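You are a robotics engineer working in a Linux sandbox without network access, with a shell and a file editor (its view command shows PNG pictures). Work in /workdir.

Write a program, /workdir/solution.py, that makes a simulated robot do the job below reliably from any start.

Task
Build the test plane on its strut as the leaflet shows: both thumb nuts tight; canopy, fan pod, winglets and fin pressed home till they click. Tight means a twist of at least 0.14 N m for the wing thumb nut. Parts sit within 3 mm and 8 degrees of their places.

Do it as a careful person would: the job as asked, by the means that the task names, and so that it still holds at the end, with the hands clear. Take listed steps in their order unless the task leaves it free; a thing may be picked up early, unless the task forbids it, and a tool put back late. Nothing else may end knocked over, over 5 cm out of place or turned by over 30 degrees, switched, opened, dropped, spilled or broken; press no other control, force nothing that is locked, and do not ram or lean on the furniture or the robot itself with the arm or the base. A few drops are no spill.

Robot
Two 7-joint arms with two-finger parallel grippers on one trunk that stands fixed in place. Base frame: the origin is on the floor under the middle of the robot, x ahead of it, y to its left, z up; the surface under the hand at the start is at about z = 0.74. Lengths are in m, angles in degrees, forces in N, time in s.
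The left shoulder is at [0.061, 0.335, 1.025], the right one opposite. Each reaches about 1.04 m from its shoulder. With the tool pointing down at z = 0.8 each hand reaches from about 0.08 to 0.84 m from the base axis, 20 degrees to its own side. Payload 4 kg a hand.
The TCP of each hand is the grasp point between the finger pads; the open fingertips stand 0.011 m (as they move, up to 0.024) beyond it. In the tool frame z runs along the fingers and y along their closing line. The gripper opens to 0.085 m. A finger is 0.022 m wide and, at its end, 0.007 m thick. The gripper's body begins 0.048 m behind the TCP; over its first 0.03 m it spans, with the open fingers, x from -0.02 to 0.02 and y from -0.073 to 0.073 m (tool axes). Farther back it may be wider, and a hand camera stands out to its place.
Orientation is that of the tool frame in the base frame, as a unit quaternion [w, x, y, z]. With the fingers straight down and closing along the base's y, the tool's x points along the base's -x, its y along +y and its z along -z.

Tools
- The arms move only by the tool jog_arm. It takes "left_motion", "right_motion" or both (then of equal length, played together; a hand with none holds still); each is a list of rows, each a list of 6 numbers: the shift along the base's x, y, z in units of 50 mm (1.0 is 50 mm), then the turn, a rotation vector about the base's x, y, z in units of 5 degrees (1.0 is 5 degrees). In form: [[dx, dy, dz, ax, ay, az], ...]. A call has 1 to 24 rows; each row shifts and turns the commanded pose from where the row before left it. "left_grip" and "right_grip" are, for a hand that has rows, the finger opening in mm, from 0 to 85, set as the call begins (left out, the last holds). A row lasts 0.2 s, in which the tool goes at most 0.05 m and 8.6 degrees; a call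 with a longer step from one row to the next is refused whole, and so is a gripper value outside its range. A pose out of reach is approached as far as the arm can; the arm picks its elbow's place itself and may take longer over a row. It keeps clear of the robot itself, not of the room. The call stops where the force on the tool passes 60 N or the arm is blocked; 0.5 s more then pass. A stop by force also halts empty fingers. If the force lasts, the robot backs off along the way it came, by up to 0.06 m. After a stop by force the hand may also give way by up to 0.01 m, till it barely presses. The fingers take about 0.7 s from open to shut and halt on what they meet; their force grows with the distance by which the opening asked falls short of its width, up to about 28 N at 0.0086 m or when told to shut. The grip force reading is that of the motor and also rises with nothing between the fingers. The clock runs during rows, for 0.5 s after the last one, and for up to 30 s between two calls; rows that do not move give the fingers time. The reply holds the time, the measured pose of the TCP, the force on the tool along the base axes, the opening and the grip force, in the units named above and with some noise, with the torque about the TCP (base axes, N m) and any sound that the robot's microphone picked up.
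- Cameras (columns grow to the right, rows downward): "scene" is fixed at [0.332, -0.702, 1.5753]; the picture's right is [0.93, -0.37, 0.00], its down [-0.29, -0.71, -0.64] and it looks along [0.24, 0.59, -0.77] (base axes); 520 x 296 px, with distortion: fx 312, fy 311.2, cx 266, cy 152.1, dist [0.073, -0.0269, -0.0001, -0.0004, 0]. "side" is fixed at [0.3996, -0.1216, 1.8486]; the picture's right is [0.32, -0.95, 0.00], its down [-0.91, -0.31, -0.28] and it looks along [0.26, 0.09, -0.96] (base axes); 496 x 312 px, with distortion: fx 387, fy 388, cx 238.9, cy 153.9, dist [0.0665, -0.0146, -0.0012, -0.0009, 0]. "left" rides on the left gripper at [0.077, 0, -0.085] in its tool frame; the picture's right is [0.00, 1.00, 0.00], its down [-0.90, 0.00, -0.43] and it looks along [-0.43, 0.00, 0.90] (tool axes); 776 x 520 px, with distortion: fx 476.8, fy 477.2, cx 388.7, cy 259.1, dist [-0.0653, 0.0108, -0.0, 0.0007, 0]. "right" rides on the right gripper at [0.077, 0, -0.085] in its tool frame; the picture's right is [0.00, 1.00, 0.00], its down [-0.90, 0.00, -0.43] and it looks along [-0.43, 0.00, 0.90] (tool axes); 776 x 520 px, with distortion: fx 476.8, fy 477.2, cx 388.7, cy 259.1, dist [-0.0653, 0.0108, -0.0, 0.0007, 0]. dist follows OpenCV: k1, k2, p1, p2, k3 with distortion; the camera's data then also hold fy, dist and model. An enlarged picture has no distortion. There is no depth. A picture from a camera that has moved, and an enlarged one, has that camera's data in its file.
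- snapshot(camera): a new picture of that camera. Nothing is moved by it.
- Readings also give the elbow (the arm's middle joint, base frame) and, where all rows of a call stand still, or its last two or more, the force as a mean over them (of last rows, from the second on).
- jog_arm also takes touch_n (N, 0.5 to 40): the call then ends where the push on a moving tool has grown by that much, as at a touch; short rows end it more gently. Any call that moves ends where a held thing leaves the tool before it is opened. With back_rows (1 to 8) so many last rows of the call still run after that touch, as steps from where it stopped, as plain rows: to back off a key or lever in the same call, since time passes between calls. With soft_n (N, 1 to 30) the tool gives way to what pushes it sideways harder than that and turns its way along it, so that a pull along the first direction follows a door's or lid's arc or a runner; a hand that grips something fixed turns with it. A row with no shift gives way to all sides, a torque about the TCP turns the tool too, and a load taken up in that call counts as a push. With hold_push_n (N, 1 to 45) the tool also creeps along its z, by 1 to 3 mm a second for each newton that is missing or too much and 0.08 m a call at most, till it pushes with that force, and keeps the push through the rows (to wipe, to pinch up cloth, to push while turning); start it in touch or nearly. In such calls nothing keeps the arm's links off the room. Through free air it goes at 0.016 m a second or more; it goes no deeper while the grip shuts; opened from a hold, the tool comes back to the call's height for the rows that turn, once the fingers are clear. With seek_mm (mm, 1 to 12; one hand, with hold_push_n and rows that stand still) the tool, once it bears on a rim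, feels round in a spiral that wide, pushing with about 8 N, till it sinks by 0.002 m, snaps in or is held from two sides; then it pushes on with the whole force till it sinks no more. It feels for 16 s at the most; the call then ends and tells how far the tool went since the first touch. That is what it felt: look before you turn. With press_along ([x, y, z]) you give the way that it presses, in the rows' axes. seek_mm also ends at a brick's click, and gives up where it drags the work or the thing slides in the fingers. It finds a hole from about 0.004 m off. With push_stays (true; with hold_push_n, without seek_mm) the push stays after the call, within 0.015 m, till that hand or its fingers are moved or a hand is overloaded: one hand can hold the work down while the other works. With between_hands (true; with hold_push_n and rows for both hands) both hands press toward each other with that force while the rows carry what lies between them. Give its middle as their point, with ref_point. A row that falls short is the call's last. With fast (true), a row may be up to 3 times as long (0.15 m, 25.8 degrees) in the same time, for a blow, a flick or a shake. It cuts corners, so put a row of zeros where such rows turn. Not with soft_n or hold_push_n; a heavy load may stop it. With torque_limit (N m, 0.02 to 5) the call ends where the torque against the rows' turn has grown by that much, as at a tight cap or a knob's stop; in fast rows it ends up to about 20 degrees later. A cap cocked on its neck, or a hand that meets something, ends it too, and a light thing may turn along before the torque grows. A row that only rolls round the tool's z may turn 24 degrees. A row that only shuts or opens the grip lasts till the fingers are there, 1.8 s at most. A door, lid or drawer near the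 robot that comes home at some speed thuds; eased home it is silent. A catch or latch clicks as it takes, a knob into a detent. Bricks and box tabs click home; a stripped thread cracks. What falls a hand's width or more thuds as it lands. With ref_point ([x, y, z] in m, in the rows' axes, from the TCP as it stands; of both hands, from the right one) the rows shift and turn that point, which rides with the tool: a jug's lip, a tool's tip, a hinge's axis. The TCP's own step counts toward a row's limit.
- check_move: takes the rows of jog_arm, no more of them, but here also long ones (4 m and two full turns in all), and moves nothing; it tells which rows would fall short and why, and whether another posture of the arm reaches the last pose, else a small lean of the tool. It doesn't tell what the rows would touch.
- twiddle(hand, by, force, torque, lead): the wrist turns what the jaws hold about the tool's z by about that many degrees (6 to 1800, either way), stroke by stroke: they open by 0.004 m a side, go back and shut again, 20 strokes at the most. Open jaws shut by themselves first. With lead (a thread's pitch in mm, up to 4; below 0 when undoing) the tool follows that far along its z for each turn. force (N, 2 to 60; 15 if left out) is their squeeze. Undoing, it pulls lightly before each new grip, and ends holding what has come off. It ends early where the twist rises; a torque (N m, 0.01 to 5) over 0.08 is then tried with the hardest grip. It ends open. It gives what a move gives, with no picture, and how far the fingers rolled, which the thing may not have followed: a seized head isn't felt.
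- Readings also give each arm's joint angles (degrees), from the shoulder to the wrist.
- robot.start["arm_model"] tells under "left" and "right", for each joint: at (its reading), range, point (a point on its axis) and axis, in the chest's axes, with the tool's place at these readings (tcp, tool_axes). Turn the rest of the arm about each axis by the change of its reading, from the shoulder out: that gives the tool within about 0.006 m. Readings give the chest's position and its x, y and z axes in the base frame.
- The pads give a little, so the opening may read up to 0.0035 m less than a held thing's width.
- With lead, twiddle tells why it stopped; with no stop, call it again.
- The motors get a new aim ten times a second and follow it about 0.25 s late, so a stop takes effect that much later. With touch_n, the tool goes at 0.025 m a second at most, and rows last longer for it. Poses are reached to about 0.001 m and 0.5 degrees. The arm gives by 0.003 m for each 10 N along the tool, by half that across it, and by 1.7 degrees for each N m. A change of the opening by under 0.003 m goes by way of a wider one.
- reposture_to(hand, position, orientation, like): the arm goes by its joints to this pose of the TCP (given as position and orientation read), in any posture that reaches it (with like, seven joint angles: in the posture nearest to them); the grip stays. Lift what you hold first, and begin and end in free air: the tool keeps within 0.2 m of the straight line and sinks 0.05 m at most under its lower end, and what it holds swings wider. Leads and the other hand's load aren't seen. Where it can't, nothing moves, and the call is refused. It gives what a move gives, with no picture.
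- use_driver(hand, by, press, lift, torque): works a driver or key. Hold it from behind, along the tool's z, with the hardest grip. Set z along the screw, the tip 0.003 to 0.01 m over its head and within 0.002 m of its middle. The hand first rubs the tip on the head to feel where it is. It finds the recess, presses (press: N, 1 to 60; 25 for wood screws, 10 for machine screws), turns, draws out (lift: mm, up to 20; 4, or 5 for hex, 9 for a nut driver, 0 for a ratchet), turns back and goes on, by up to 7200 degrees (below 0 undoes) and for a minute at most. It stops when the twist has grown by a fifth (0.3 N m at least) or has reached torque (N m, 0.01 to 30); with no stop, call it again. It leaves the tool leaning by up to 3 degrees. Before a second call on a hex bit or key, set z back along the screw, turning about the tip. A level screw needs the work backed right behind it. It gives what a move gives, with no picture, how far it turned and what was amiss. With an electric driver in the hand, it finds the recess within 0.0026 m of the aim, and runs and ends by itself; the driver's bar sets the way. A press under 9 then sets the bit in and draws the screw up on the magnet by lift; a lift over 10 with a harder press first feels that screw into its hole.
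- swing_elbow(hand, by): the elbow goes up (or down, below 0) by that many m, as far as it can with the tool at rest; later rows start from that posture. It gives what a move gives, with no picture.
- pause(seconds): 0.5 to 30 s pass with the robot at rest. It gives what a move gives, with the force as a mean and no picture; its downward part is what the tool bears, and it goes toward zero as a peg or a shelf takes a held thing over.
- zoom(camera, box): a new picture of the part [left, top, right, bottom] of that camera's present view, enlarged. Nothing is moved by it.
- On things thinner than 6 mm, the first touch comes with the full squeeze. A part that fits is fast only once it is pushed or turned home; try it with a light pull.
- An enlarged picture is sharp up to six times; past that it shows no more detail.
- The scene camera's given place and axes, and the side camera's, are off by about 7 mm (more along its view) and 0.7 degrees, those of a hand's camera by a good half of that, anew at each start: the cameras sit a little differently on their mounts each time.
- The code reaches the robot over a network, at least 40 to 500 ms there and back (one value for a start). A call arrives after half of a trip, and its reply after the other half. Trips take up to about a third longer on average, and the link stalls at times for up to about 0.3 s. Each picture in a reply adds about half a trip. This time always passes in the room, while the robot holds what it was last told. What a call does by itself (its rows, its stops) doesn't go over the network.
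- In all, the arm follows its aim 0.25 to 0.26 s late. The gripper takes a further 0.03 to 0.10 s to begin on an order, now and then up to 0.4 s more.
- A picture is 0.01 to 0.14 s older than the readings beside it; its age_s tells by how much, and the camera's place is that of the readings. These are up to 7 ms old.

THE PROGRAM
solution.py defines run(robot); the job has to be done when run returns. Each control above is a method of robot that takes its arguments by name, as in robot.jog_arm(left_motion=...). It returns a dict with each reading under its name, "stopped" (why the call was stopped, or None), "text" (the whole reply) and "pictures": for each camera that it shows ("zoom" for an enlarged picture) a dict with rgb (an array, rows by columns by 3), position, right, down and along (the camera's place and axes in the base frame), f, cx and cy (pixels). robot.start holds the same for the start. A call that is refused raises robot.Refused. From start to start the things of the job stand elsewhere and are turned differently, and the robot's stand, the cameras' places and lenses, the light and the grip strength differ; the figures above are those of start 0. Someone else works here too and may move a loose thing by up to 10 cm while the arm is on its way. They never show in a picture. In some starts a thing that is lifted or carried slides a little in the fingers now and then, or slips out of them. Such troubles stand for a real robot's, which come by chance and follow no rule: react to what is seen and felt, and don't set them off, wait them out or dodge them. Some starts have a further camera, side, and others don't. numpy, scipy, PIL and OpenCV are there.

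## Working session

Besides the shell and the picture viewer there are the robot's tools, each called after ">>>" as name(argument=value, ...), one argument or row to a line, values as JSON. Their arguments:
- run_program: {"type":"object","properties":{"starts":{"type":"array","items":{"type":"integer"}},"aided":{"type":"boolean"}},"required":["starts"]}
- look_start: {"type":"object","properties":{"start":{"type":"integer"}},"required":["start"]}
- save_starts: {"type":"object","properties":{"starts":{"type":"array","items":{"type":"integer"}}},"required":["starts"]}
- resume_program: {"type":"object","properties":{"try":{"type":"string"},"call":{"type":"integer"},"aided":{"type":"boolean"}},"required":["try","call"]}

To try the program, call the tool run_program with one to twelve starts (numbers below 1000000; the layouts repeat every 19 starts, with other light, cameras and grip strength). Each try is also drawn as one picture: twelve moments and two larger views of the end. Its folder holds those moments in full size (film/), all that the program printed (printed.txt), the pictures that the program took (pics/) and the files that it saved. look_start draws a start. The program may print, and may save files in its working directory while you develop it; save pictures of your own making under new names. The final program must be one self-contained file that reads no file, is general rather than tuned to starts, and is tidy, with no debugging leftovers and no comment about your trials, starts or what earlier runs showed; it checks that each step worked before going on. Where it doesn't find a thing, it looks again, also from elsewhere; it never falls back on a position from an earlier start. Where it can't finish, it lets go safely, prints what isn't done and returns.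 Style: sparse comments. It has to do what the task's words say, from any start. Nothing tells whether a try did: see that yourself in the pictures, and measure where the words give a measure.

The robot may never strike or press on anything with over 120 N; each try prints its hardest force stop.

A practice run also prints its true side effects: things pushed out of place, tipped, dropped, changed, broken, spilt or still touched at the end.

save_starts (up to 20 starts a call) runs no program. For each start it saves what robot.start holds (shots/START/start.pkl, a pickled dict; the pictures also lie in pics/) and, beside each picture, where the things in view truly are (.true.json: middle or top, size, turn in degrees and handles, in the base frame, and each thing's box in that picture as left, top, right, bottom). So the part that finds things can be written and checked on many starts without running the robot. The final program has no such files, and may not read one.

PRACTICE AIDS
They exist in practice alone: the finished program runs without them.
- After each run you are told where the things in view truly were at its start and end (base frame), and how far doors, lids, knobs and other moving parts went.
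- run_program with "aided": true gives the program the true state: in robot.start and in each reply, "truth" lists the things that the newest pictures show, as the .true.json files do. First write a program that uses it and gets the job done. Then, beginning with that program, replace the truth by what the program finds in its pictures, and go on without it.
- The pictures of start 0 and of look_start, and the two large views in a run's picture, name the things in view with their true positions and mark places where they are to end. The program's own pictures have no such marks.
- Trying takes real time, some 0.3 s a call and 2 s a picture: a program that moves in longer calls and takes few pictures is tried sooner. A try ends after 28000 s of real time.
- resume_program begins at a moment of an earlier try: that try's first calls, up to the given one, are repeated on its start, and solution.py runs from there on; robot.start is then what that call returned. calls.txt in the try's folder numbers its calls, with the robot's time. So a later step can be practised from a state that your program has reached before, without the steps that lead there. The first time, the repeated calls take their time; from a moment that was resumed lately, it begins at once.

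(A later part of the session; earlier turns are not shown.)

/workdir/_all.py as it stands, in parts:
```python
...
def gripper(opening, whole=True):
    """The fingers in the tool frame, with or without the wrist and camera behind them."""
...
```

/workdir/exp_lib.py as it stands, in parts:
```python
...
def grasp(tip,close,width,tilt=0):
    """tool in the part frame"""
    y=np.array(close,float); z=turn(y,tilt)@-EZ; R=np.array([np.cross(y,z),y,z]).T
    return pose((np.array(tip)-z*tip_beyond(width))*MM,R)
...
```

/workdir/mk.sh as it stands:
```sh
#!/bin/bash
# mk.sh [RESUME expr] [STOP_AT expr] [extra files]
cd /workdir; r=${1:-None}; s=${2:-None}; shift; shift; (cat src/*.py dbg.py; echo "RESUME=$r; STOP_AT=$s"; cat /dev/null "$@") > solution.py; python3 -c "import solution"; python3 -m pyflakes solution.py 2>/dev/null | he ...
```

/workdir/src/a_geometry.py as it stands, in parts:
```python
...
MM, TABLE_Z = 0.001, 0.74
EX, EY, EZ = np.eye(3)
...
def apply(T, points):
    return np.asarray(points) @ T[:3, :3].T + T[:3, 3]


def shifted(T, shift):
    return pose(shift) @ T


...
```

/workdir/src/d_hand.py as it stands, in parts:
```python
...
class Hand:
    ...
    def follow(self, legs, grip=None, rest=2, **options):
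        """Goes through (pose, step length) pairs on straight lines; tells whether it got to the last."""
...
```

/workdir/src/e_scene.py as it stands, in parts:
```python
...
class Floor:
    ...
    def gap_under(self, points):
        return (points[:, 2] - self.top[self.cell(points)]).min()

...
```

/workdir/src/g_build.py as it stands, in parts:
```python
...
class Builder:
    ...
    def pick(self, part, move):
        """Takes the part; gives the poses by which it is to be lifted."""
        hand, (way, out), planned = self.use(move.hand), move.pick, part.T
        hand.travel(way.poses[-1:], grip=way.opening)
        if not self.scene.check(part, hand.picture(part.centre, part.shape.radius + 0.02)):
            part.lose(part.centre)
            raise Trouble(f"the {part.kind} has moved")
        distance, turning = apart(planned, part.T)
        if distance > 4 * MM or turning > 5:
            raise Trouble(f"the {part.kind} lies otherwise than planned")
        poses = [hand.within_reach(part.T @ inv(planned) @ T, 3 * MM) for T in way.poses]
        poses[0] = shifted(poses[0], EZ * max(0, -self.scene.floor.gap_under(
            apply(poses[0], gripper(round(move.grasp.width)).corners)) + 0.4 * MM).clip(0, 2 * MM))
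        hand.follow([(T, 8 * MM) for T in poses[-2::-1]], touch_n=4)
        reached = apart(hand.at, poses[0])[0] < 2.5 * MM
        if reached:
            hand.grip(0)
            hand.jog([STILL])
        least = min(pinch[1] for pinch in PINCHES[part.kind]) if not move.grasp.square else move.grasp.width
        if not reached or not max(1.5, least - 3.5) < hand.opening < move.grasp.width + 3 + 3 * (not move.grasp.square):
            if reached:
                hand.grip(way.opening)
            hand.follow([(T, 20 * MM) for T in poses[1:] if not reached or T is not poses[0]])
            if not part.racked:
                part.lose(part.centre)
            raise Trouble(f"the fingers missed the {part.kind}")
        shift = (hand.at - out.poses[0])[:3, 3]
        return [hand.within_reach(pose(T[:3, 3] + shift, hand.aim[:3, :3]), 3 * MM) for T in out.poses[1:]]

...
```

```bash
cd /workdir; cat src/f_plan.py
```

```text
# ---------------------------------------------------------------- planning

# For each kind: the closing direction (degrees from its x), width, middle of the grip and a cost.
ALL_ROUND = range(0, 180, 15)
PINCHES = {
    "nose weight": [(90, 22, (0, 0, 13), 0), (0, 14, (0, 0, 13), 0.1)],
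    "battery": [(90, 23, (0, 0, 17), 0), (0, 44, (0, 0, 17), 0.2)],
    "receiver": [(90, 24, (0, 0, 17), 0), (0, 14, (0, 0, 17), 0.1)],
    "servo": [(90, 11.8, (2, 0, 14), 0), (0, 32, (0, 0, 18), 1)] + [(a, 11.8, (5.5, 0, 32), 1.2) for a in (0, 90)],
    "canopy": [(90, 38.4, (x, 0, 11), abs(x) / 30) for x in (0, -25, 25)],
    "tailplane": [(0, 40.4, (0, y, 9), abs(y) / 24) for y in (0, 14, -14, 24, -24)],
    "wing": [(90, 18, (-2, 0, 20), 0), (0, 40.5, (-2.2, 0, 20), 0.4)],
    "thumb nut": [(a, 19.7, (0, 0, 12), 0) for a in ALL_ROUND],
    "winglet": [(90, 4, (-5, 0, 24), 0)],
    "fan pod": [(90, 30, (-2, 0, 31), 0), (0, 41.1, (0.5, 0, 31), 0.3)],
    "aerial": [(a, 9.8, (0, 0, 21), 0) for a in ALL_ROUND],
    "fin": [(90, 4, (-6, 0, 38), 0)],
}
# By how many degrees the closing line may be rolled and turned off a pinch when a part is only shifted.
ASKEW = {"nose weight": (10, 45), "battery": (20, 45), "receiver": (10, 45), "servo": (10, 45), "canopy": (30, 15),
         "tailplane": (30, 15), "wing": (10, 15), "thumb nut": (20, 0), "fan pod": (0, 45)}
PAD = np.array([(s * x, 0, z) for s in (1, -1) for x, z in ((7, 9), (9.8, 7.8), (11, 5), (11, -28))]) * MM


class Place:
    """Where a part goes on its base (mm). It enters by `depth`, the pads keep `low` over the part's foot, and it
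    is let go `short` of its place."""

    def __init__(self, kind, base, at, depth, low, short=0, spins=(0,), rolls=(0,), clicks=False):
        self.kind, self.base, self.T = kind, base, pose(np.array(at) * MM)
        self.depth, self.low, self.short = depth * MM, low * MM, short * MM
        self.spins, self.rolls, self.clicks = spins, rolls, clicks


def leaflet():
    """The places in the order of the leaflet's steps."""
    either, round_ = (0, 180), range(0, 360, 30)
    tailplane = Place("tailplane", None, (TAIL_X, 0, 0), 8, 0.5)
    wing = Place("wing", None, (STUD_X, 0, 0), 22, 10)
    return [Place("nose weight", None, (127.35, 0, -13.7), 19, 12, 8.5, either),
            Place("battery", None, (93.05, 0, -13.7), 19, 17, 4, either),
            Place("receiver", None, (58.8, 0, -13.7), 19, 17, 4, either),
            *[Place("servo", None, (x, 0, -15), 15, 17.5) for x in (-56.35, -92.4)],
            Place("canopy", None, (93.05, 0, 0), 16, 3, clicks=True),
            tailplane, wing,
            *[Place("thumb nut", None, (STUD_X, y, 9.2), 13, 3.5, 4.9, round_) for y in (STUD_Y, -STUD_Y)],
            *[Place("winglet", wing, (-4.1, y, 4.4), 6.3, 12, rolls=(0, 3, -3, 5, -5, 7, -7, 9, -9), clicks=True)
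              for y in (141.2, -141.2)],
            Place("fan pod", wing, (-2.1, 0, 12.2), 10.4, 18, clicks=True),
            Place("aerial", None, (-117.5, 0, -9.6), 9.6, 12),
            Place("fin", tailplane, (0, 0, -7.9), 12.4, 22, clicks=True)]


class Grasp:
    """A pose of the tool in a part's frame. A grasp that is not `square` to the part only serves to shift it."""

    def __init__(self, T, width, cost, square=True):
        self.T, self.width, self.cost, self.square = T, width, cost, square

    def fitted(self, shape):
        """The grasp centred on what lies between the pads, if they would hold that."""
        if self.square:
            return self
        points = apply(inv(self.T), shape.skin) / MM - [0, 0, tip_beyond(self.width)]
        held, beside = (points[within(points, [-9 - m, -42, -35], [9 + m, 42, m - 1.5])] for m in (0, 3))
        if not len(held):
            return None
        held, beside = (p[np.abs(p[:, 1]) < self.width / 2 + 12] for p in (held, beside))
        low, high = held[:, 1].min(initial=0), held[:, 1].max(initial=0)
        if not low < -2 < 2 < high or high - low < 0.6 * self.width or np.ptp(beside[:, 1]) > high - low + 2.5:
            return None
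        if abs(held[held[:, 1] > high - 0.7, 2].mean() - held[held[:, 1] < low + 0.7, 2].mean()) > 0.7 * (high - low):
            return None
        shift = 0, (low + high) / 2, tip_beyond(self.width) - tip_beyond(high - low)
        return Grasp(self.T @ pose(np.array(shift) * MM), high - low, self.cost, False)


def grasps(part, ups, low=None, askew=((0, 0, 0),)):
    """The part's pinches at all leans. The pads keep off a table under each of `ups`, and over the level `low`."""
    floors = [(up, (part.shape.corners @ up).min() + 0.7 * MM) for up in ups] + [(EZ, low)] * (low is not None)
    leans = np.array([[turn(EY, lean) @ turn(EZ, flip) @ UPRIGHT for flip in (0, 180)] for lean in range(-180, 180, 5)])
    found = []
    for (direction, width, middle, cost), (roll, skew, slide) in itertools.product(PINCHES[part.kind], askew):
        square = not (roll or skew or slide)
        R = turn(EZ, direction - 90 + skew) @ turn(EX, roll) @ leans[::2 - square].reshape(-1, 3, 3)
        R = R[np.all([-R[:, :, 2] @ up > np.cos(np.radians(STEEPEST)) for up, _ in floors], 0)]
        pads = np.vstack([PAD + EY * side * (width / 2 + 11) * MM for side in (1, -1)])
        at = (middle + slide * R[:, :, 0]) * MM
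        for up, level in floors * 2:
            at += np.outer(np.maximum(level - at @ up - (up @ R @ pads.T).min(1), 0), up)
        at += R[:, :, 2] * (9 - tip_beyond(width)) * MM
        cost += abs(roll) / 25 + abs(skew) / 60 + abs(slide) / 15 + 0.5 * (not square)
        found += [Grasp(pose(p, r), width, cost, square) for p, r in zip(at, R)]
    return found


def steps(poses):
    """Poses along straight lines, closely spaced where the tool is low."""
    found = []
    for A, B in zip(poses, poses[1:]):
        n = int(norm(B[:3, 3] - A[:3, 3]) / (9 * MM if A[2, 3] < poses[0][2, 3] + 0.022 else 18 * MM)) + 1
        found += [shifted(A, (B - A)[:3, 3] * i / n) for i in range(1, n + 1)]
    return found


class Way:
    """Poses of the tool from a part outwards, with the opening of the fingers."""

    def __init__(self, poses, opening, cost):
        self.poses, self.opening, self.cost = poses, opening, cost


class Space:
    """The room that the things leave for a hand and its load."""
    ROOMY = 5 * MM

    def __init__(self, things, floor):
        self.points = np.vstack([apply(T, shape.skin) for shape, T in things])
        self.floor = floor

    def gap(self, poses, shape, least, on_floor=None):
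        """The least gap of the shape at poses that differ by shifts; the search ends once it is under `least`."""
        gap, R = self.ROOMY, poses[0][:3, :3]
        sample = shape.sample @ R.T
        if on_floor is not None and any(self.floor.gap_under(sample + T[:3, 3]) < on_floor for T in poses):
            return -1
        points, shifts = self.points @ R, np.array([T[:3, 3] for T in poses]) @ R
        points = points[within(points, shape.corners.min(0) + shifts.min(0) - gap, shape.corners.max(0) + shifts.max(0) + gap)]
        for solid in shape.solids:
            low, high = solid.corners.min(0), solid.corners.max(0)
            swept = points[within(points, low + shifts.min(0) - gap, high + shifts.max(0) + gap)]
            for shift in shifts if len(swept) else ():
                near = swept[within(swept, low + shift - gap, high + shift + gap)] - shift
                gap = np.min((near @ solid.planes[:, :3].T + solid.planes[:, 3]).max(1), initial=gap)
                if gap < least:
                    return gap
        return gap

    def cramp(self, gap):
        return (1 - gap / self.ROOMY) ** 2

    def open_way(self, hand, T, width, extras=(14, 8)):
        """How open fingers get to and from a pose."""
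        back, best = -T[:3, 2], None
        routes = [[0.07 * back]]
        if back[2] < 0.99:
            aside = unit(back * [1, 1, 0])
            routes += [[0.07 * EZ], [0.07 * aside + 4 * MM * EZ], [0.02 * back, 0.06 * aside + 0.03 * back]]
        if self.gap([T], gripper(round(width)), 0.2 * MM, 0.2 * MM) < 0.2 * MM:
            return None
        for (i, opening), (j, route) in itertools.product(enumerate(round(width + e) for e in extras), enumerate(routes)):
            cost = 0.3 * i + 0.1 * j
            if best is None or cost < best.cost:
                poses = [T, shifted(T, route[0] * 0.025 / norm(route[0]))] + [shifted(T, shift) for shift in route]
                poses = [T] + [hand.within_reach(P) for P in poses[1 + (len(route) > 1):]]
                gap = self.gap([T, *steps(poses + [hand.overhead(poses[-1])])], gripper(opening), 1 * MM, 0)
                if gap >= 1 * MM and (best is None or cost + self.cramp(gap) < best.cost):
                    best = Way(poses, opening, cost + self.cramp(gap))
        return best

    def laden_way(self, hand, T, grasp, shape, depth=0.0):
        """How a held part gets clear: straight up, or a little up and then aside."""
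        rise = max(depth, 3 * MM) + 4 * MM
        routes = [[(rise + 0.012) * EZ]]
        if not depth:
            sides = sorted((turn(EZ, a) @ EX for a in range(0, 360, 30)), key=lambda side: side @ T[:3, 2])
            routes += [[z * EZ, z * EZ + far * side] for far in (0.04, 0.08) for z in (0.02, 8 * MM) for side in sides]
        for i, route in enumerate(routes):
            poses = [T] + [shifted(T, shift) for shift in route]
            if min(map(hand.spare, poses)) < 4 * MM:
                continue
            path = steps(poses + [hand.overhead(poses[-1])])
            clear = [P @ inv(grasp.T) for P in path if P[2, 3] > poses[1][2, 3] - (1e-6 if i else 0.012)]
            gap = self.gap(clear, shape, 1.5 * MM, 0 if i else None)
            if gap >= 1.5 * MM:
                gap = min(gap + 2 * MM, self.gap(path, gripper(round(grasp.width)), 1 * MM, 0))
                if gap >= 1 * MM:
                    return Way(poses, grasp.width, 0.4 * (i > 0) + 0.5 * self.cramp(gap))
        return None

    def visit(self, hand, grasp, shape, T, depth=0.0, extras=(14, 8)):
        """The ways with open and with laden fingers for a part that stands at T."""
        empty = self.open_way(hand, T @ grasp.T, grasp.width, extras)
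        laden = empty and self.laden_way(hand, T @ grasp.T, grasp, shape, depth)
        return laden and (empty, laden)


class Move:
    """One carry by one hand: from where the part is to `goal`, which is a place or a spot on the mat."""

    def __init__(self, hand, grasp, pick, goal, put, cost, offset=None):
        self.hand, self.grasp, self.pick, self.goal, self.put, self.offset = hand, grasp, pick, goal, put, offset
        self.cost, self.landing = cost + sum(way.cost for way in pick + put), goal


class Planner:
    def __init__(self, scene, hands):
        self.scene, self.hands = scene, hands

    def space(self, part, without=(), extra=()):
        return Space(self.scene.things([part, *without]) + list(extra), self.scene.floor)

    def endings(self, part, place, up):
        """The grasps with which the arms can bring the part to its place, with the turn it then has there."""
        seat = shifted(self.scene.seat(place), place.short * EZ)
        choice, found = [g for g in grasps(part, [up], place.low) if g.cost < 1], []
        for hand, roll, spin in itertools.product(self.hands, place.rolls, place.spins) if choice else ():
            offset = turned(pose(), turn(EX, roll) @ turn(EZ, spin), EZ * place.depth / 2)
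            costs = hand.strain(seat @ offset @ np.array([g.T for g in choice])) + abs(roll) / 4
            found += [(cost + g.cost, hand, g, offset, seat @ offset) for cost, g in zip(costs, choice) if cost < np.inf]
        return sorted(found, key=lambda ending: ending[0])

    def rated(self, options, T):
        """(cost, hand, grasp, ...) tuples, in order of cost once the strain of taking the part at T is added."""
        found = []
        for hand in self.hands:
            own = [option for option in options if option[1] is hand]
            costs = hand.strain(T @ np.array([option[2].T for option in own])) if own else ()
            found += [(option[0] + cost, *option[1:]) for option, cost in zip(own, costs) if cost < np.inf]
        return sorted(found, key=lambda option: option[0])

    def direct(self, part, T, place, space, endings, limit=np.inf):
        """The best single carry from T to the place, if there is one under the limit."""
        best, picks = None, {}
        for cost, hand, grasp, offset, goal in self.rated(endings, T):
            if cost >= limit:
                break
            if (hand, grasp) not in picks:
                picks[hand, grasp] = space.visit(hand, grasp, part.shape, T, 0.014 * part.racked)
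            pick = picks[hand, grasp]
            put = pick and space.visit(hand, grasp, part.shape, goal, place.depth - place.short + 3 * MM, (8,))
            if put:
                move = Move(hand, grasp, pick, goal, put, cost, offset)
                if move.cost < limit:
                    best, limit = move, move.cost - 0.1
        return best

    def picks(self, part, space, up, most=6):
        """The best ways of lifting the part that let it be set down again with `up` upwards."""
        roll, skew = ASKEW.get(part.kind, (0, 0))
        ups, found = [part.T[2, :3]] + [up] * int(angle(part.T[2, :3], up) > 45), []
        ways = sorted(itertools.product(range(-roll, roll + 1, 10), range(-skew, skew + 1, 15), (0, 6, -6)), key=any)
        for askew in ways[:1], ways[1:]:
            options = [(g.cost + angle(g.T[:3, 2], -up) / 100, hand, g)
                       for g in grasps(part, ups, None, askew) for hand in self.hands]
            for cost, hand, grasp in self.rated(options, part.T):
                if len(found) >= most and cost > min(pick[0] for pick in found):
                    break
                grasp = grasp.fitted(part.shape)
                pick = grasp and space.visit(hand, grasp, part.shape, part.T)
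                if pick:
                    found.append((cost + pick[0].cost + pick[1].cost, hand, grasp, pick))
            if min((pick[0] for pick in found), default=9) < 1:
                break
        return sorted(found, key=lambda pick: pick[0])[:most]

    def spots(self, part, hand, towards):
        """Roomy spots on the mat in easy reach of the hand, those nearest to a point first."""
        floor = self.scene.floor
        room = floor.room(self.scene.things([part]) + self.scene.planned())[::5, ::5].ravel()
        points = floor.points[::5, ::5].reshape(-1, 3)
        need = 0.035 + min(part.shape.radius, 0.05)
        cost = norm(points - towards) + 4 * np.maximum(need + 0.03 - room, 0)
        cost[(room < need - 0.015) | (np.abs(norm(points[:, :2] - hand.shoulder[:2]) - 0.54) > 0.2)] = np.inf
        for _ in range(8):
            if cost.min() < np.inf:
                point = points[cost.argmin()]
                cost[norm(points - point) < 0.05] = np.inf
                yield point

    def relay(self, part, place, without=()):
        """A carry to a spot on the mat from which the part gets to its place, or at least nearer to that."""
        space, seat = self.space(part, without), self.scene.seat(place)
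        later = self.space(part, without, self.scene.planned(place))
        endings, lying = self.endings(part, place, EZ), part.T[2, :3]
        tilt, fallback = angle(lying, EZ), None
        for up in [EZ] + sorted((u for u in part.shape.rests if 5 < angle(u, EZ) < tilt - 45), key=lambda u: -u[2]):
            for cost, hand, grasp, pick in self.picks(part, space, up):
                carried, options = lying if angle(lying, up) < 45 and not grasp.square else up, []
                for i, point in enumerate(self.spots(part, hand, np.r_[0.5, seat[1, 3] / 2, TABLE_Z])):
                    goals = np.array([part.shape.resting(carried, yaw, point, TABLE_Z) for yaw in range(0, 360, 30)])
                    for goal, strain in zip(goals, hand.strain(goals @ grasp.T)):
                        if strain < np.inf:
                            onward = self.rated(endings[:60], part.shape.landed(goal, up)) + [(9,)]
                            options.append((strain + onward[0][0] + i / 30, goal))
                for _, goal in sorted(options, key=lambda option: option[0])[:8]:
                    put = space.visit(hand, grasp, part.shape, goal, extras=(14,))
                    if put:
                        move = Move(hand, grasp, pick, goal, put, cost - pick[0].cost - pick[1].cost)
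                        move.landing = part.shape.landed(goal, up)
                        onward = up is EZ and self.direct(part, move.landing, place, later, endings)
                        if onward:
                            move.cost += onward.cost
                            return move
                        if tilt > 45 or norm(goal[:3, 3] - part.T[:3, 3]) > 0.1:
                            fallback = fallback or move
            if fallback:
                fallback.cost += 9
                return fallback
        return None

    def next_move(self, part, place, without=()):
        endings = self.endings(part, place, part.T[2, :3])
        move = self.direct(part, part.T, place, self.space(part, without), endings)
        if (move is None or move.cost > 2) and not part.racked:
            relay = self.relay(part, place, without)
            if relay and (move is None or relay.cost + 0.7 < move.cost):
                return relay
        return move

    def place_for(self, part):
        return next(p for p in self.scene.places if p.kind == part.kind and p not in self.scene.filled)

    def loose(self, point, radius):
        """The parts that lie within a radius of a point, the nearest first."""
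        gaps = [(norm(apply(p.T, p.shape.sample)[:, :2] - point[:2]).min(), p) for p in self.scene.parts
                if p.T is not None and not p.mounted and not p.racked]
        return [p for gap, p in sorted(gaps, key=lambda pair: pair[0]) if gap < radius]

    def clearing(self, part, place):
        """A part to be shifted first, with its move: one that the mounted part would shut in."""
        seat = self.scene.seat(place)
        outline = apply(seat, part.shape.sample)
        for other in self.loose(seat[:3, 3], part.shape.radius + 0.09) if part.kind in PROPPED else ():
            if other is not part and norm(outline[:, :2] - other.centre[:2]).min() < 0.09:
                then = self.picks(other, self.space(other, [part], [(part.shape, seat)]), EZ, 1)
                if then and then[0][0] < 0.8:
                    continue
                now = self.picks(other, self.space(other), EZ, 1)
                move = now and (not then or then[0][0] > now[0][0] + 0.4) and self.relay(other, self.place_for(other))
                if move:
                    return other, move
        return None

    def choose(self, place):
        """The part to be moved next for this place, with its move."""
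        parts = [p for p in self.scene.parts if p.kind == place.kind and p.T is not None and not p.mounted]
        moves = [(part, move) for part in parts for move in [self.next_move(part, place)] if move]
        if moves:
            part, move = min(moves, key=lambda pair: pair[1].cost)
            return (move.offset is not None and self.clearing(part, place)) or (part, move)
        for part in parts:
            for other in self.loose(part.centre, part.shape.radius + 0.08):
                if other is not part and self.next_move(part, place, [other]):
                    move = self.relay(other, self.place_for(other))
                    if move:
                        return other, move
        return None
```

```bash
cd /workdir; python3 - <<'E'
import re
s=open('src/g_build.py').read()
old=s[s.index("        poses[0] = shifted(poses[0], EZ * max(0,"):s.index("        hand.follow([(T, 8 * MM) for T in poses[-2::-1]], touch_n=4)")]
new='''        gap = self.scene.floor.gap_under(apply(poses[0], gripper(round(move.grasp.width)).corners))
        poses[0] = shifted(poses[0], EZ * np.clip(0.4 * MM - gap, 0, 2 * MM))
'''
open('src/g_build.py','w').write(s.replace(old,new))
E
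cat runs/019_start3/log.txt | cut -c1-220 | tail -40; ./mk.sh None None
```

```text
  recognise receiver 14 () {} [ 456.9 -477.7  740. ] [33.1  0.  -0. ] 0.2s
  recognise nose weight 14 () {} [ 554.8 -209.6  740. ] [174.6  -0.    0. ] 0.4s
  recognise thumb nut 14 () {} [515.4  24.2 740. ] [-0.  0. -0.] 0.6s
  recognise thumb nut 14 () {} [ 627.5 -380.8  740. ] [ 0. -0. -0.] 0.4s
-- state 44
== MOVE nose weight right mount roll0 w22 sqTrue tilt 5/5 cost 0.7 from [ 554.8 -209.6  740. ] [174.6  -0.    0. ] to [625.  118.2 814.9] [-90.  -0.   0.]
#45 t108 jog_ l motion=16 -> [ 299.2  328.4 1053.9] tilt0 F [0.3, 0.0, 0.2] w85.0 J [14. -4.]
#46 t112 jog_ r motion=14 grip=36.0 -> [ 545.5 -208.6  844.2] tilt5 F [0.6, -0.8, 0.0] w36.3 J [ -3. -25.]
#47 picture v047 zoom
   fit check nose weight score 0.95 n102 moved [ 0.4 -0.7  0. ] [-0.  -0.   0.4]
   alike 0.69 516
Traceback (most recent call last):
  File "solution.py", line 1793, in run
    try: _run(robot)
         ~~~~^^^^^^^
  File "solution.py", line 1695, in run
    builder.build()
    ~~~~~~~~~~~~~^^
  File "solution.py", line 1684, in build
    self.fill(place)
    ~~~~~~~~~^^^^^^^
  File "solution.py", line 1672, in fill
    self.step(place)
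    ~~~~~~~~~^^^^^^^
  File "solution.py", line 1769, in step
    try: return _step(self,place)
                ~~~~~^^^^^^^^^^^^
  File "solution.py", line 1666, in step
    self.shift(choice[0], place, choice[1])
    ~~~~~~~~~~^^^^^^^^^^^^^^^^^^^^^^^^^^^^^
  File "solution.py", line 1753, in shift
    try: return _shift(self,part,place,move)
                ~~~~~~^^^^^^^^^^^^^^^^^^^^^^
  File "solution.py", line 1612, in shift
    way_out = self.pick(part, move)
  File "solution.py", line 1524, in pick
    apply(poses[0], gripper(round(move.grasp.width)).corners)) + 0.4 * MM).clip(0, 2 * MM))
                                                                           ^^^^
AttributeError: 'int' object has no attribute 'clip'

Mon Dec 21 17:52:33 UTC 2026
```

>>> run_program(
  starts=[3],
)

```text
start 3: the program ran to its end; ended at 1125 s after 423 calls; force stops 0; side effects: none; picture: runs/020_start3/film.png
truly, at the start (base frame, m): nose weight middle [0.555, -0.209, 0.751], turned -5.0 degrees; flight battery middle [0.524, -0.057, 0.755], turned -173.0 degrees; receiver middle [0.458, -0.477, 0.755], turned 34.0 degrees; tail servo middle [0.556, -0.111, 0.755], turned -76.0 degrees; tail servo middle [0.516, -0.212, 0.755], turned -111.0 degrees; main wing middle [0.625, 0.255, 0.766], turned -90.0 degrees; tailplane middle [0.533, 0.373, 0.742], turned -60.0 degrees; aerial middle [0.715, -0.285, 0.776], turned -90.0 degrees; canopy middle [0.461, 0.089, 0.752], turned 19.0 degrees; fan pod middle [0.713, -0.498, 0.763], turned -30.0 degrees; tail fin middle [0.585, -0.287, 0.779], turned -90.0 degrees; wing thumb nut middle [0.516, 0.024, 0.746], turned 139.0 degrees; wing thumb nut middle [0.628, -0.381, 0.746], turned 120.0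 degrees; winglet middle [0.63, -0.288, 0.77], turned -90.0 degrees; winglet middle [0.673, -0.288, 0.77], turned -90.0 degrees
truly, at the end (base frame, m): nose weight middle [0.625, 0.116, 0.824], turned -90.0 degrees; flight battery middle [0.625, 0.083, 0.821], turned -90.0 degrees; receiver middle [0.625, 0.049, 0.821], turned 90.0 degrees; tail servo middle [0.625, -0.101, 0.82], turned -90.0 degrees; tail servo middle [0.625, -0.065, 0.82], turned -90.0 degrees; main wing middle [0.625, -0.01, 0.831], turned -90.0 degrees; tailplane middle [0.625, -0.19, 0.822], turned -90.0 degrees; aerial middle [0.625, -0.126, 0.838], turned -90.0 degrees; canopy middle [0.625, 0.083, 0.832], turned -90.0 degrees; fan pod middle [0.626, -0.008, 0.857], turned -90.0 degrees; tail fin middle [0.625, -0.192, 0.847], turned -90.0 degrees; wing thumb nut middle [0.587, -0.006, 0.839], turned -54.0 degrees; wing thumb nut middle [0.663, -0.006, 0.835], turned 165.0 degrees; winglet middle [0.766, -0.014, 0.843], turned -90.0 degrees; winglet middle [0.484, -0.013, 0.844], turned -90.0 degrees
Trying again: the left hand was stopped on its way
Trying again: the right hand was stopped on its way
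Trying again: the fingers missed the tailplane
Trying again: the fingers missed the tailplane
Trying again: a part slipped out of the fingers
Trying again: the right hand was stopped on its way
Trying again: the left hand was stopped on its way
Trying again: the left hand was stopped on its way
Trying again: the left hand was stopped on its way
Trying again: the left hand was stopped on its way
Trying again: the left hand was stopped on its way
Trying again: the left hand was stopped on its way
Trying again: the left hand was stopped on its way
Trying again: the left hand was stopped on its way
The test plane is built.
sim time 1124.6 calls 423 pictures 84 cpu 88
```

View /workdir/runs/020_start3/film.png

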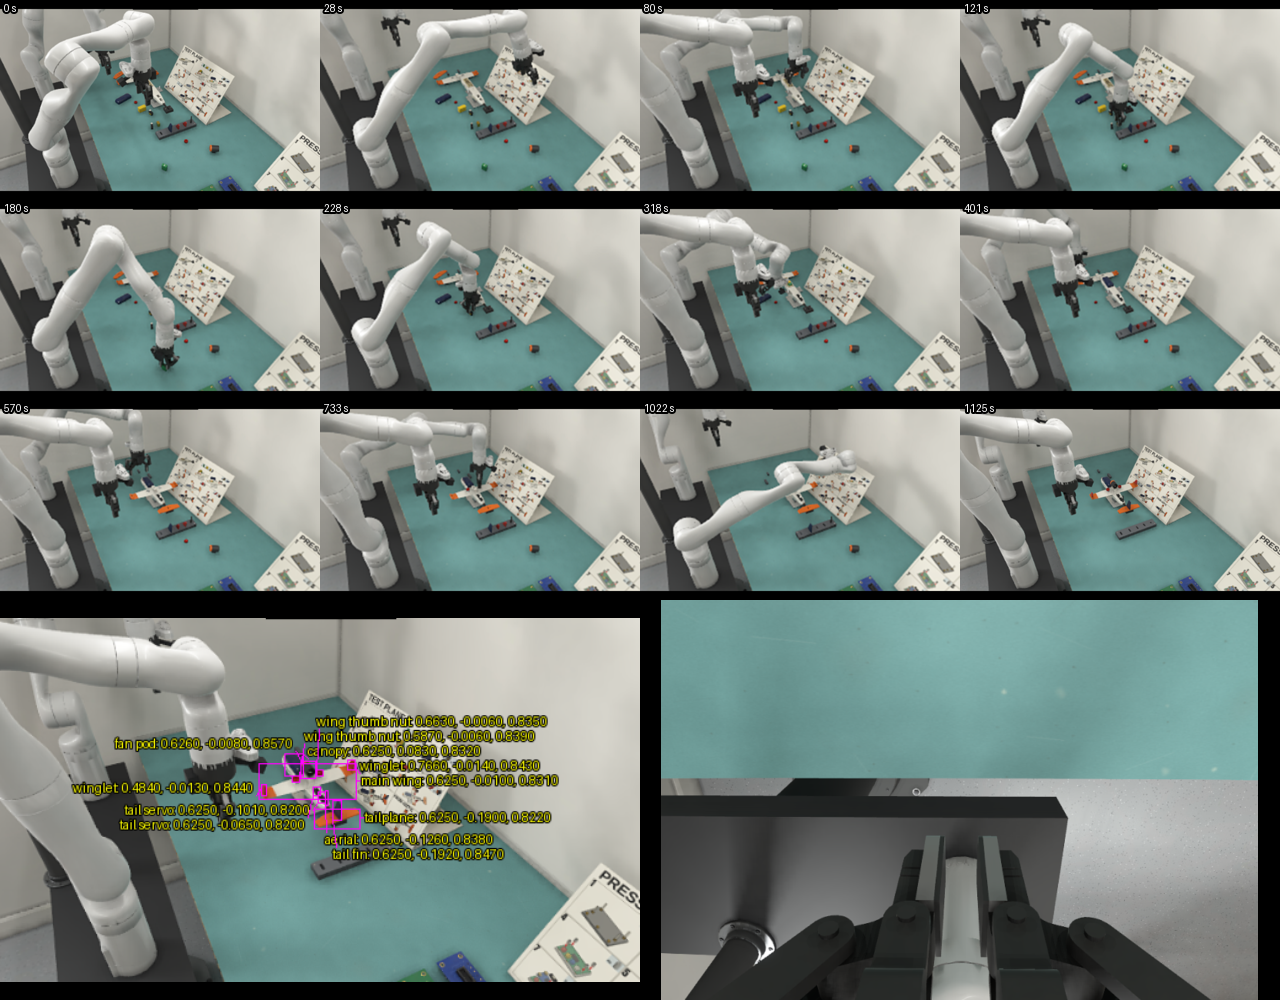

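```bash
cd /workdir; grep -n '==\|!!' runs/020_start3/log.txt | cut -c1-200
```

```text
59:== MOVE nose weight right mount roll0 w22 sqTrue tilt 5/5 cost 0.7 from [ 554.7 -209.8  740. ] [174.2   0.    0. ] to [625.  118.3 814.9] [90.  0. -0.]
79:== SITS nose weight [ 0.2 -0.1  0.1] [ 0.2  0.1 -0. ] 
81:== MOVE battery left mount roll0 w23 sqTrue tilt 0/0 cost 0.3 from [523.1 -56.1 740.3] [6.5 0.  0. ] to [625.   84.  810.4] [90.  0. -0.]
104:== SITS battery [-0.4  0.1  0.8] [-0.2  0.2 -0. ] 
106:== MOVE receiver right mount roll0 w24 sqTrue tilt 0/0 cost 0.4 from [ 457.  -477.4  740. ] [32.8  0.  -0. ] to [624.9  49.7 810.4] [90.  0. -0.]
130:== SITS receiver [-0.1  0.2  0.2] [ 0.1 -0.2  0.1] 
132:== MOVE servo right mount roll0 w12 sqTrue tilt 0/0 cost 0.2 from [ 515.7 -211.   740.2] [69.4  0.  -0. ] to [624.9 -65.4 805.1] [90.  0. -0.]
151:== SITS servo [-0.3 -0.1  0.2] [ 0.1  0.1 -0. ] 
153:== MOVE servo right mount roll0 w12 sqTrue tilt 0/0 cost 0.5 from [ 555.1 -110.9  740.5] [103.9  -0.   -0. ] to [ 624.9 -101.5  805.1] [90.  0. -0.]
172:== SITS servo [-0.3  0.4  0.3] [ 0.1  0.  -0.2] 
186:!! step the left hand was stopped on its way
212:!! step the right hand was stopped on its way
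237:== MOVE canopy left mount roll0 w38 sqTrue tilt 0/0 cost 0.0 from [461.1  90.  740.4] [-161.2    0.     0. ] to [625.   84.  820.1] [90.  0. -0.]
264:== SITS canopy [-0.6 -0.1 -1.1] [-0.2  0.4  0.1] clicked
266:== MOVE tailplane left relay w36 sqFalse tilt 3/3 cost 1.1 from [532.9 374.4 743.1] [120.3 -13.5   0.5] to [ 439.5 -140.   744.9] [179.9 -13.5   0.5]
276:!! TROUBLE the fingers missed the tailplane
277:!! step the fingers missed the tailplane
284:== MOVE tailplane left mount roll0 w40 sqTrue tilt 15/15 cost 0.9 from [533.4 374.2 742.2] [120.4   0.3  -0.1] to [ 624.8 -189.8  820.1] [90.  0. -0.]
291:!! TROUBLE the fingers missed the tailplane
292:!! step the fingers missed the tailplane
299:== MOVE tailplane left mount roll0 w40 sqTrue tilt 15/15 cost 0.9 from [533.5 374.1 741.9] [120.2   0.2   0.2] to [ 624.8 -189.8  820.1] [90.  0. -0.]
319:== SITS tailplane [0.2 0.3 0.6] [-0.2  0.3 -0.2] 
321:== MOVE thumb nut left relay w20 sqTrue tilt 0/0 cost 0.0 from [515.4  24.4 740. ] [-0.  0. -0.] to [420. 180. 740.] [0. 0. 0.]
341:== MOVE wing left mount roll0 w18 sqTrue tilt 2/0 cost 0.0 from [624.7 260.4 756. ] [90.1 -2.2  0.1] to [624.9  -5.3 820.1] [90.  0. -0.]
364:== SITS wing [-0.7 -0.4  0.7] [-0.2 -0.1  0. ] 
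366:== MOVE thumb nut left mount roll0 w20 sqTrue tilt 0/0 cost 0.0 from [421.2 178.9 740. ] [ 0. -0.  0.] to [586.9  -5.2 834.2] [90.  0. -0.]
379:!! TROUBLE a part slipped out of the fingers
380:!! step a part slipped out of the fingers
390:== MOVE thumb nut left mount roll0 w20 sqTrue tilt 0/0 cost 0.0 from [509.3  79.2 740. ] [0. 0. 0.] to [586.9  -5.2 834.2] [90.  0. -0.]
426:== SITS thumb nut [-0.3  0.4  5.1] [0.  0.  0.2] 
428:== MOVE thumb nut right mount roll0 w20 sqTrue tilt 0/0 cost 0.0 from [ 627.6 -380.5  740. ] [-0.  0. -0.] to [662.9  -5.3 834.2] [90.  0. -0.]
433:!! TROUBLE the right hand was stopped on its way
434:!! step the right hand was stopped on its way
436:== MOVE thumb nut right mount roll0 w20 sqTrue tilt 0/0 cost 0.0 from [ 627.6 -380.5  740. ] [-0.  0. -0.] to [662.9  -5.3 834.2] [90.  0. -0.]
461:== SITS thumb nut [-0.1  0.   5. ] [0.  0.  0.2] 
463:== TIGHTEN
478:== SITS thumb nut [-0.   0.2 -0.2] [ 0.  -0.  -0.2] 
480:== TIGHTEN
503:== SITS thumb nut [0.3 1.1 0.6] [-0.  -0.1  0.1] 
505:== MOVE winglet right mount roll0 w4 sqTrue tilt 0/0 cost 0.0 from [ 672.9 -284.2  751.9] [89.9  0.   0. ] to [484.1  -9.6 825.2] [89.8 -0.1  0. ]
507:!! TROUBLE the left hand was stopped on its way
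508:!! step the left hand was stopped on its way
510:== MOVE winglet right mount roll0 w4 sqTrue tilt 0/0 cost 0.0 from [ 672.9 -284.2  751.9] [89.9  0.   0. ] to [484.1  -9.6 825.2] [89.8 -0.1  0. ]
512:!! TROUBLE the left hand was stopped on its way
513:!! step the left hand was stopped on its way
515:== MOVE winglet right mount roll0 w4 sqTrue tilt 0/0 cost 0.0 from [ 672.9 -284.2  751.9] [89.9  0.   0. ] to [484.1  -9.6 825.2] [89.8 -0.1  0. ]
517:!! TROUBLE the left hand was stopped on its way
518:!! step the left hand was stopped on its way
520:== MOVE winglet right mount roll0 w4 sqTrue tilt 0/0 cost 0.0 from [ 672.9 -284.2  751.9] [89.9  0.   0. ] to [484.1  -9.6 825.2] [89.8 -0.1  0. ]
522:!! TROUBLE the left hand was stopped on its way
523:!! step the left hand was stopped on its way
525:== MOVE winglet right mount roll0 w4 sqTrue tilt 0/0 cost 0.0 from [ 672.9 -284.2  751.9] [89.9  0.   0. ] to [484.1  -9.6 825.2] [89.8 -0.1  0. ]
527:!! TROUBLE the left hand was stopped on its way
528:!! step the left hand was stopped on its way
530:== MOVE winglet right mount roll0 w4 sqTrue tilt 0/0 cost 0.0 from [ 672.9 -284.2  751.9] [89.9  0.   0. ] to [484.1  -9.6 825.2] [89.8 -0.1  0. ]
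532:!! TROUBLE the left hand was stopped on its way
533:!! step the left hand was stopped on its way
535:== MOVE winglet right mount roll0 w4 sqTrue tilt 0/0 cost 0.0 from [ 672.9 -284.2  751.9] [89.9  0.   0. ] to [484.1  -9.6 825.2] [89.8 -0.1  0. ]
537:!! TROUBLE the left hand was stopped on its way
538:!! step the left hand was stopped on its way
540:== MOVE winglet right mount roll0 w4 sqTrue tilt 0/0 cost 0.0 from [ 672.9 -284.2  751.9] [89.9  0.   0. ] to [484.1  -9.6 825.2] [89.8 -0.1  0. ]
542:!! TROUBLE the left hand was stopped on its way
543:!! step the left hand was stopped on its way
545:== MOVE winglet right mount roll0 w4 sqTrue tilt 0/0 cost 0.0 from [ 672.9 -284.2  751.9] [89.9  0.   0. ] to [484.1  -9.6 825.2] [89.8 -0.1  0. ]
567:== SITS winglet [-0.7  0.   0.5] [ 0.  -0.2  0.1] clicked
569:== MOVE winglet right mount roll0 w4 sqTrue tilt 60/60 cost 2.4 from [ 629.4 -284.2  751.9] [89.9  0.   0. ] to [766.5 -10.5 825.1] [89.8 -0.1  0. ]
591:== SITS winglet [-0.2 -0.1 -0.2] [-0.  -0.2 -0. ] clicked
593:== MOVE fan pod right mount roll0 w30 sqTrue tilt 0/0 cost 0.0 from [ 714.  -498.4  740. ] [150.1  -0.    0. ] to [625.3  -8.1 833. ] [89.8 -0.1  0. ]
616:== SITS fan pod [ 0.7 -0.1  1.1] [-0.1 -0.6  0. ] clicked
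618:== MOVE aerial right mount roll0 w10 sqTrue tilt 0/0 cost 0.4 from [ 714.9 -284.3  748.9] [89.9  0.   0. ] to [ 624.8 -126.6  810.5] [90.  0. -0.]
647:== SITS aerial [ 0.  -0.4  0.1] [-0.  -0.  -0.4] 
649:== MOVE fin right mount roll0 w4 sqTrue tilt 0/0 cost 0.0 from [ 584.9 -284.1  745.7] [89.9  0.   0. ] to [ 624.6 -189.6  812.8] [89.8  0.3 -0.2]
671:== SITS fin [-0.2  0.1  0.2] [-0.2 -0.3  0.1] clicked
```

```bash
cd /workdir; L=runs/020_start3/log.txt; sed -n '173,236p' $L | cut -c1-260
```

```text
-- state 114
#115 t244 jog_ r motion=15 -> [ 300.6 -326.6 1055.9] tilt0 F [-0.2, -0.3, -0.2] w20.1 J [ 3. -1.]
#116 t248 jog_ l motion=16 grip=85.0 -> [483.1  10.9 857.8] tilt26 F [-0.1, -0.8, -0.2] w84.9 J [-5. 20.]
#117 picture v117 zoom
   fit either_end canopy score 0.76 n185 moved [0.  0.6 0. ] [0. 0. 0.]
   fit either_end canopy score 0.72 n187 moved [ 1.7 -0.   0. ] [-0. -0.  0.]
#118 t252 jog_ l motion=16 -> [ 300.6  329.9 1055.6] tilt0 F [-0.2, -0.3, 0.3] w84.9 J [11. -2.]
#119 t256 jog_ r motion=16 grip=85.0 -> [492.    5.6 851.5] tilt30 F [0.2, 0.0, -0.1] w85.0 J [ -5. -70.]
#120 picture v120 zoom
   fit either_end canopy score 0.75 n187 moved [0.3 0.7 0. ] [-0.   0.  -0.1]
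   fit either_end canopy score 0.71 n185 moved [ 1.7 -0.   0. ] [ 0. -0. -0.]
#121 t260 jog_ r motion=16 -> [ 303.  -329.4 1058.1] tilt0 F [-0.2, -0.2, 0.4] w85.0 J [10. -2.]
#122 t264 jog_ l motion=20 grip=85.0 -> [432.4 178.6 853.1] tilt30 F [0.5, 0.1, 0.6] w84.9 J [  9. -50.]
!! step the left hand was stopped on its way
-- state 122
#123 t270 jog_ l motion=24 grip=85.0 -> [475.9  21.6 967.7] tilt27 F [-0.5, -1.1, 0.0] w84.9 J [-8. 11.]
#124 t272 jog_ l motion=8 grip=85.0 -> [481.1   8.4 859.5] tilt27 F [-0.1, -0.6, -1.1] w84.9 J [-10.  18.]
#125 picture v125 zoom
   fit either_end canopy score 0.77 n185 moved [0.4 0.6 0. ] [0. 0. 0.]
   fit either_end canopy score 0.72 n187 moved [ 1.8 -0.   0. ] [-0. -0.  0.]
#126 t276 jog_ l motion=16 -> [ 296.2  327.  1055. ] tilt0 F [-0.3, -1.4, -0.2] w84.9 J [ 6. -2.]
#127 t277 repo l  -> [ 299.   329.6 1054.6] tilt0 F [-0.3, -0.1, -0.1] w84.9 J [-0.  0.]
#128 t278 jog_ l motion=3 -> [ 299.4  330.4 1054.7] tilt0 F [-0.5, 0.1, 0.3] w84.9 J [-0.  0.]
#129 t282 jog_ r motion=16 grip=85.0 -> [488.3   6.7 852.3] tilt30 F [0.2, 0.1, 0.0] w85.0 J [ -4. -69.]
#130 picture v130 zoom
   fit either_end canopy score 0.75 n187 moved [0.3 0.5 0. ] [ 0.   0.  -0.2]
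   fit either_end canopy score 0.71 n185 moved [ 1.6 -0.   0. ] [ 0. -0.  0.]
#131 t286 jog_ r motion=16 -> [ 297.6 -330.2 1054.8] tilt0 F [0.4, 0.7, -0.2] w85.0 J [ 9. -2.]
#132 t290 jog_ l motion=20 grip=85.0 -> [428.3 175.3 852. ] tilt30 F [-0.6, 0.7, -1.0] w84.9 J [ -7. -54.]
#133 picture v133 zoom
   fit either_end canopy score 0.80 n185 moved [-0.3 -0.4  0. ] [ 0.   0.  -0.1]
   fit either_end canopy score 0.74 n187 moved [1.6 0.  0. ] [-0. -0.  0.]
#134 t296 jog_ l motion=24 grip=85.0 -> [504.2  34.2 944.2] tilt20 F [-1.2, 0.2, 0.0] w84.9 J [-17.   2.]
#135 t298 jog_ l motion=5 grip=85.0 -> [503.5  33.9 867.5] tilt20 F [0.2, -0.1, -0.3] w84.9 J [-19.  -1.]
#136 picture v136 zoom
   fit either_end canopy score 0.68 n187 moved [0.5 0.4 0. ] [-0. -0.  0.]
   fit either_end canopy score 0.62 n185 moved [ 0.6 -0.   0. ] [-0. -0.  0.]
#137 t301 jog_ l motion=14 -> [ 299.5  331.1 1053.1] tilt0 F [0.5, 0.1, 0.5] w84.9 J [-5.  2.]
#138 t305 jog_ r motion=16 grip=85.0 -> [519.2  25.1 850.7] tilt30 F [0.4, -0.5, -0.1] w85.0 J [  0. -58.]
!! step the right hand was stopped on its way
-- state 138
#139 t309 jog_ r motion=16 -> [ 304.1 -330.9 1056.2] tilt0 F [0.7, 0.1, 0.2] w85.0 J [ 7. -1.]
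#140 t312 jog_ l motion=16 grip=85.0 -> [481.   11.4 856.7] tilt27 F [0.2, 0.7, -0.5] w84.9 J [-22.  13.]
#141 t314 jog_ l motion=6 -> [480.9  10.7 970.5] tilt26 F [-0.2, 0.0, -0.4] w84.9 J [-22.  18.]
#142 t316 repo l  -> [480.5  10.6 970.3] tilt26 F [-0.1, 0.5, -0.1] w84.9 J [-1. 26.]
#143 t318 jog_ l motion=6 -> [480.1  11.2 858.8] tilt27 F [0.3, -0.6, 0.3] w84.9 J [-1. 22.]
#144 picture v144 zoom
   fit either_end canopy score 0.77 n185 moved [0.  0.9 0. ] [0. 0. 0.]
   fit either_end canopy score 0.71 n187 moved [ 1.8 -0.   0. ] [-0. -0.  0.]
#145 t322 jog_ l motion=16 -> [ 299.3  332.3 1054.1] tilt0 F [-0.4, 0.3, 0.4] w84.9 J [14. -3.]
#146 t326 jog_ r motion=16 grip=85.0 -> [492.3   7.6 854.9] tilt30 F [0.9, 0.3, -0.3] w85.0 J [ -1. -68.]
#147 picture v147 zoom
   fit either_end canopy score 0.75 n187 moved [0.1 0.9 0. ] [-0.   0.  -0.1]
   fit either_end canopy score 0.71 n185 moved [ 1.8 -0.1  0. ] [ 0. -0. -0.]
#148 t330 jog_ r motion=16 -> [ 299.3 -329.8 1055.2] tilt0 F [0.7, -0.8, 1.4] w85.0 J [12. -3.]
#149 t334 jog_ l motion=20 grip=85.0 -> [432.8 175.  849.7] tilt30 F [-0.3, -0.5, -0.5] w84.9 J [ 12. -47.]
#150 picture v150 zoom
   fit either_end canopy score 0.79 n185 moved [-0.2 -0.3  0. ] [ 0.   0.  -0.1]
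   fit either_end canopy score 0.74 n187 moved [1.8 0.1 0. ] [-0. -0.  0.]
#151 t340 jog_ l motion=24 grip=85.0 -> [504.4  36.6 942.6] tilt21 F [-0.2, -0.1, 0.3] w84.9 J [-4.  8.]
#152 t341 jog_ l motion=5 grip=85.0 -> [505.5  37.8 863.5] tilt21 F [0.4, 1.2, 1.3] w84.9 J [-4.  6.]
#153 picture v153 zoom
   fit either_end canopy score 0.73 n187 moved [-0.5  0.6  0. ] [-0. -0.  0.]
   fit either_end canopy score 0.62 n185 moved [ 0. -0.  0.] [-0. -0. -0.]
```

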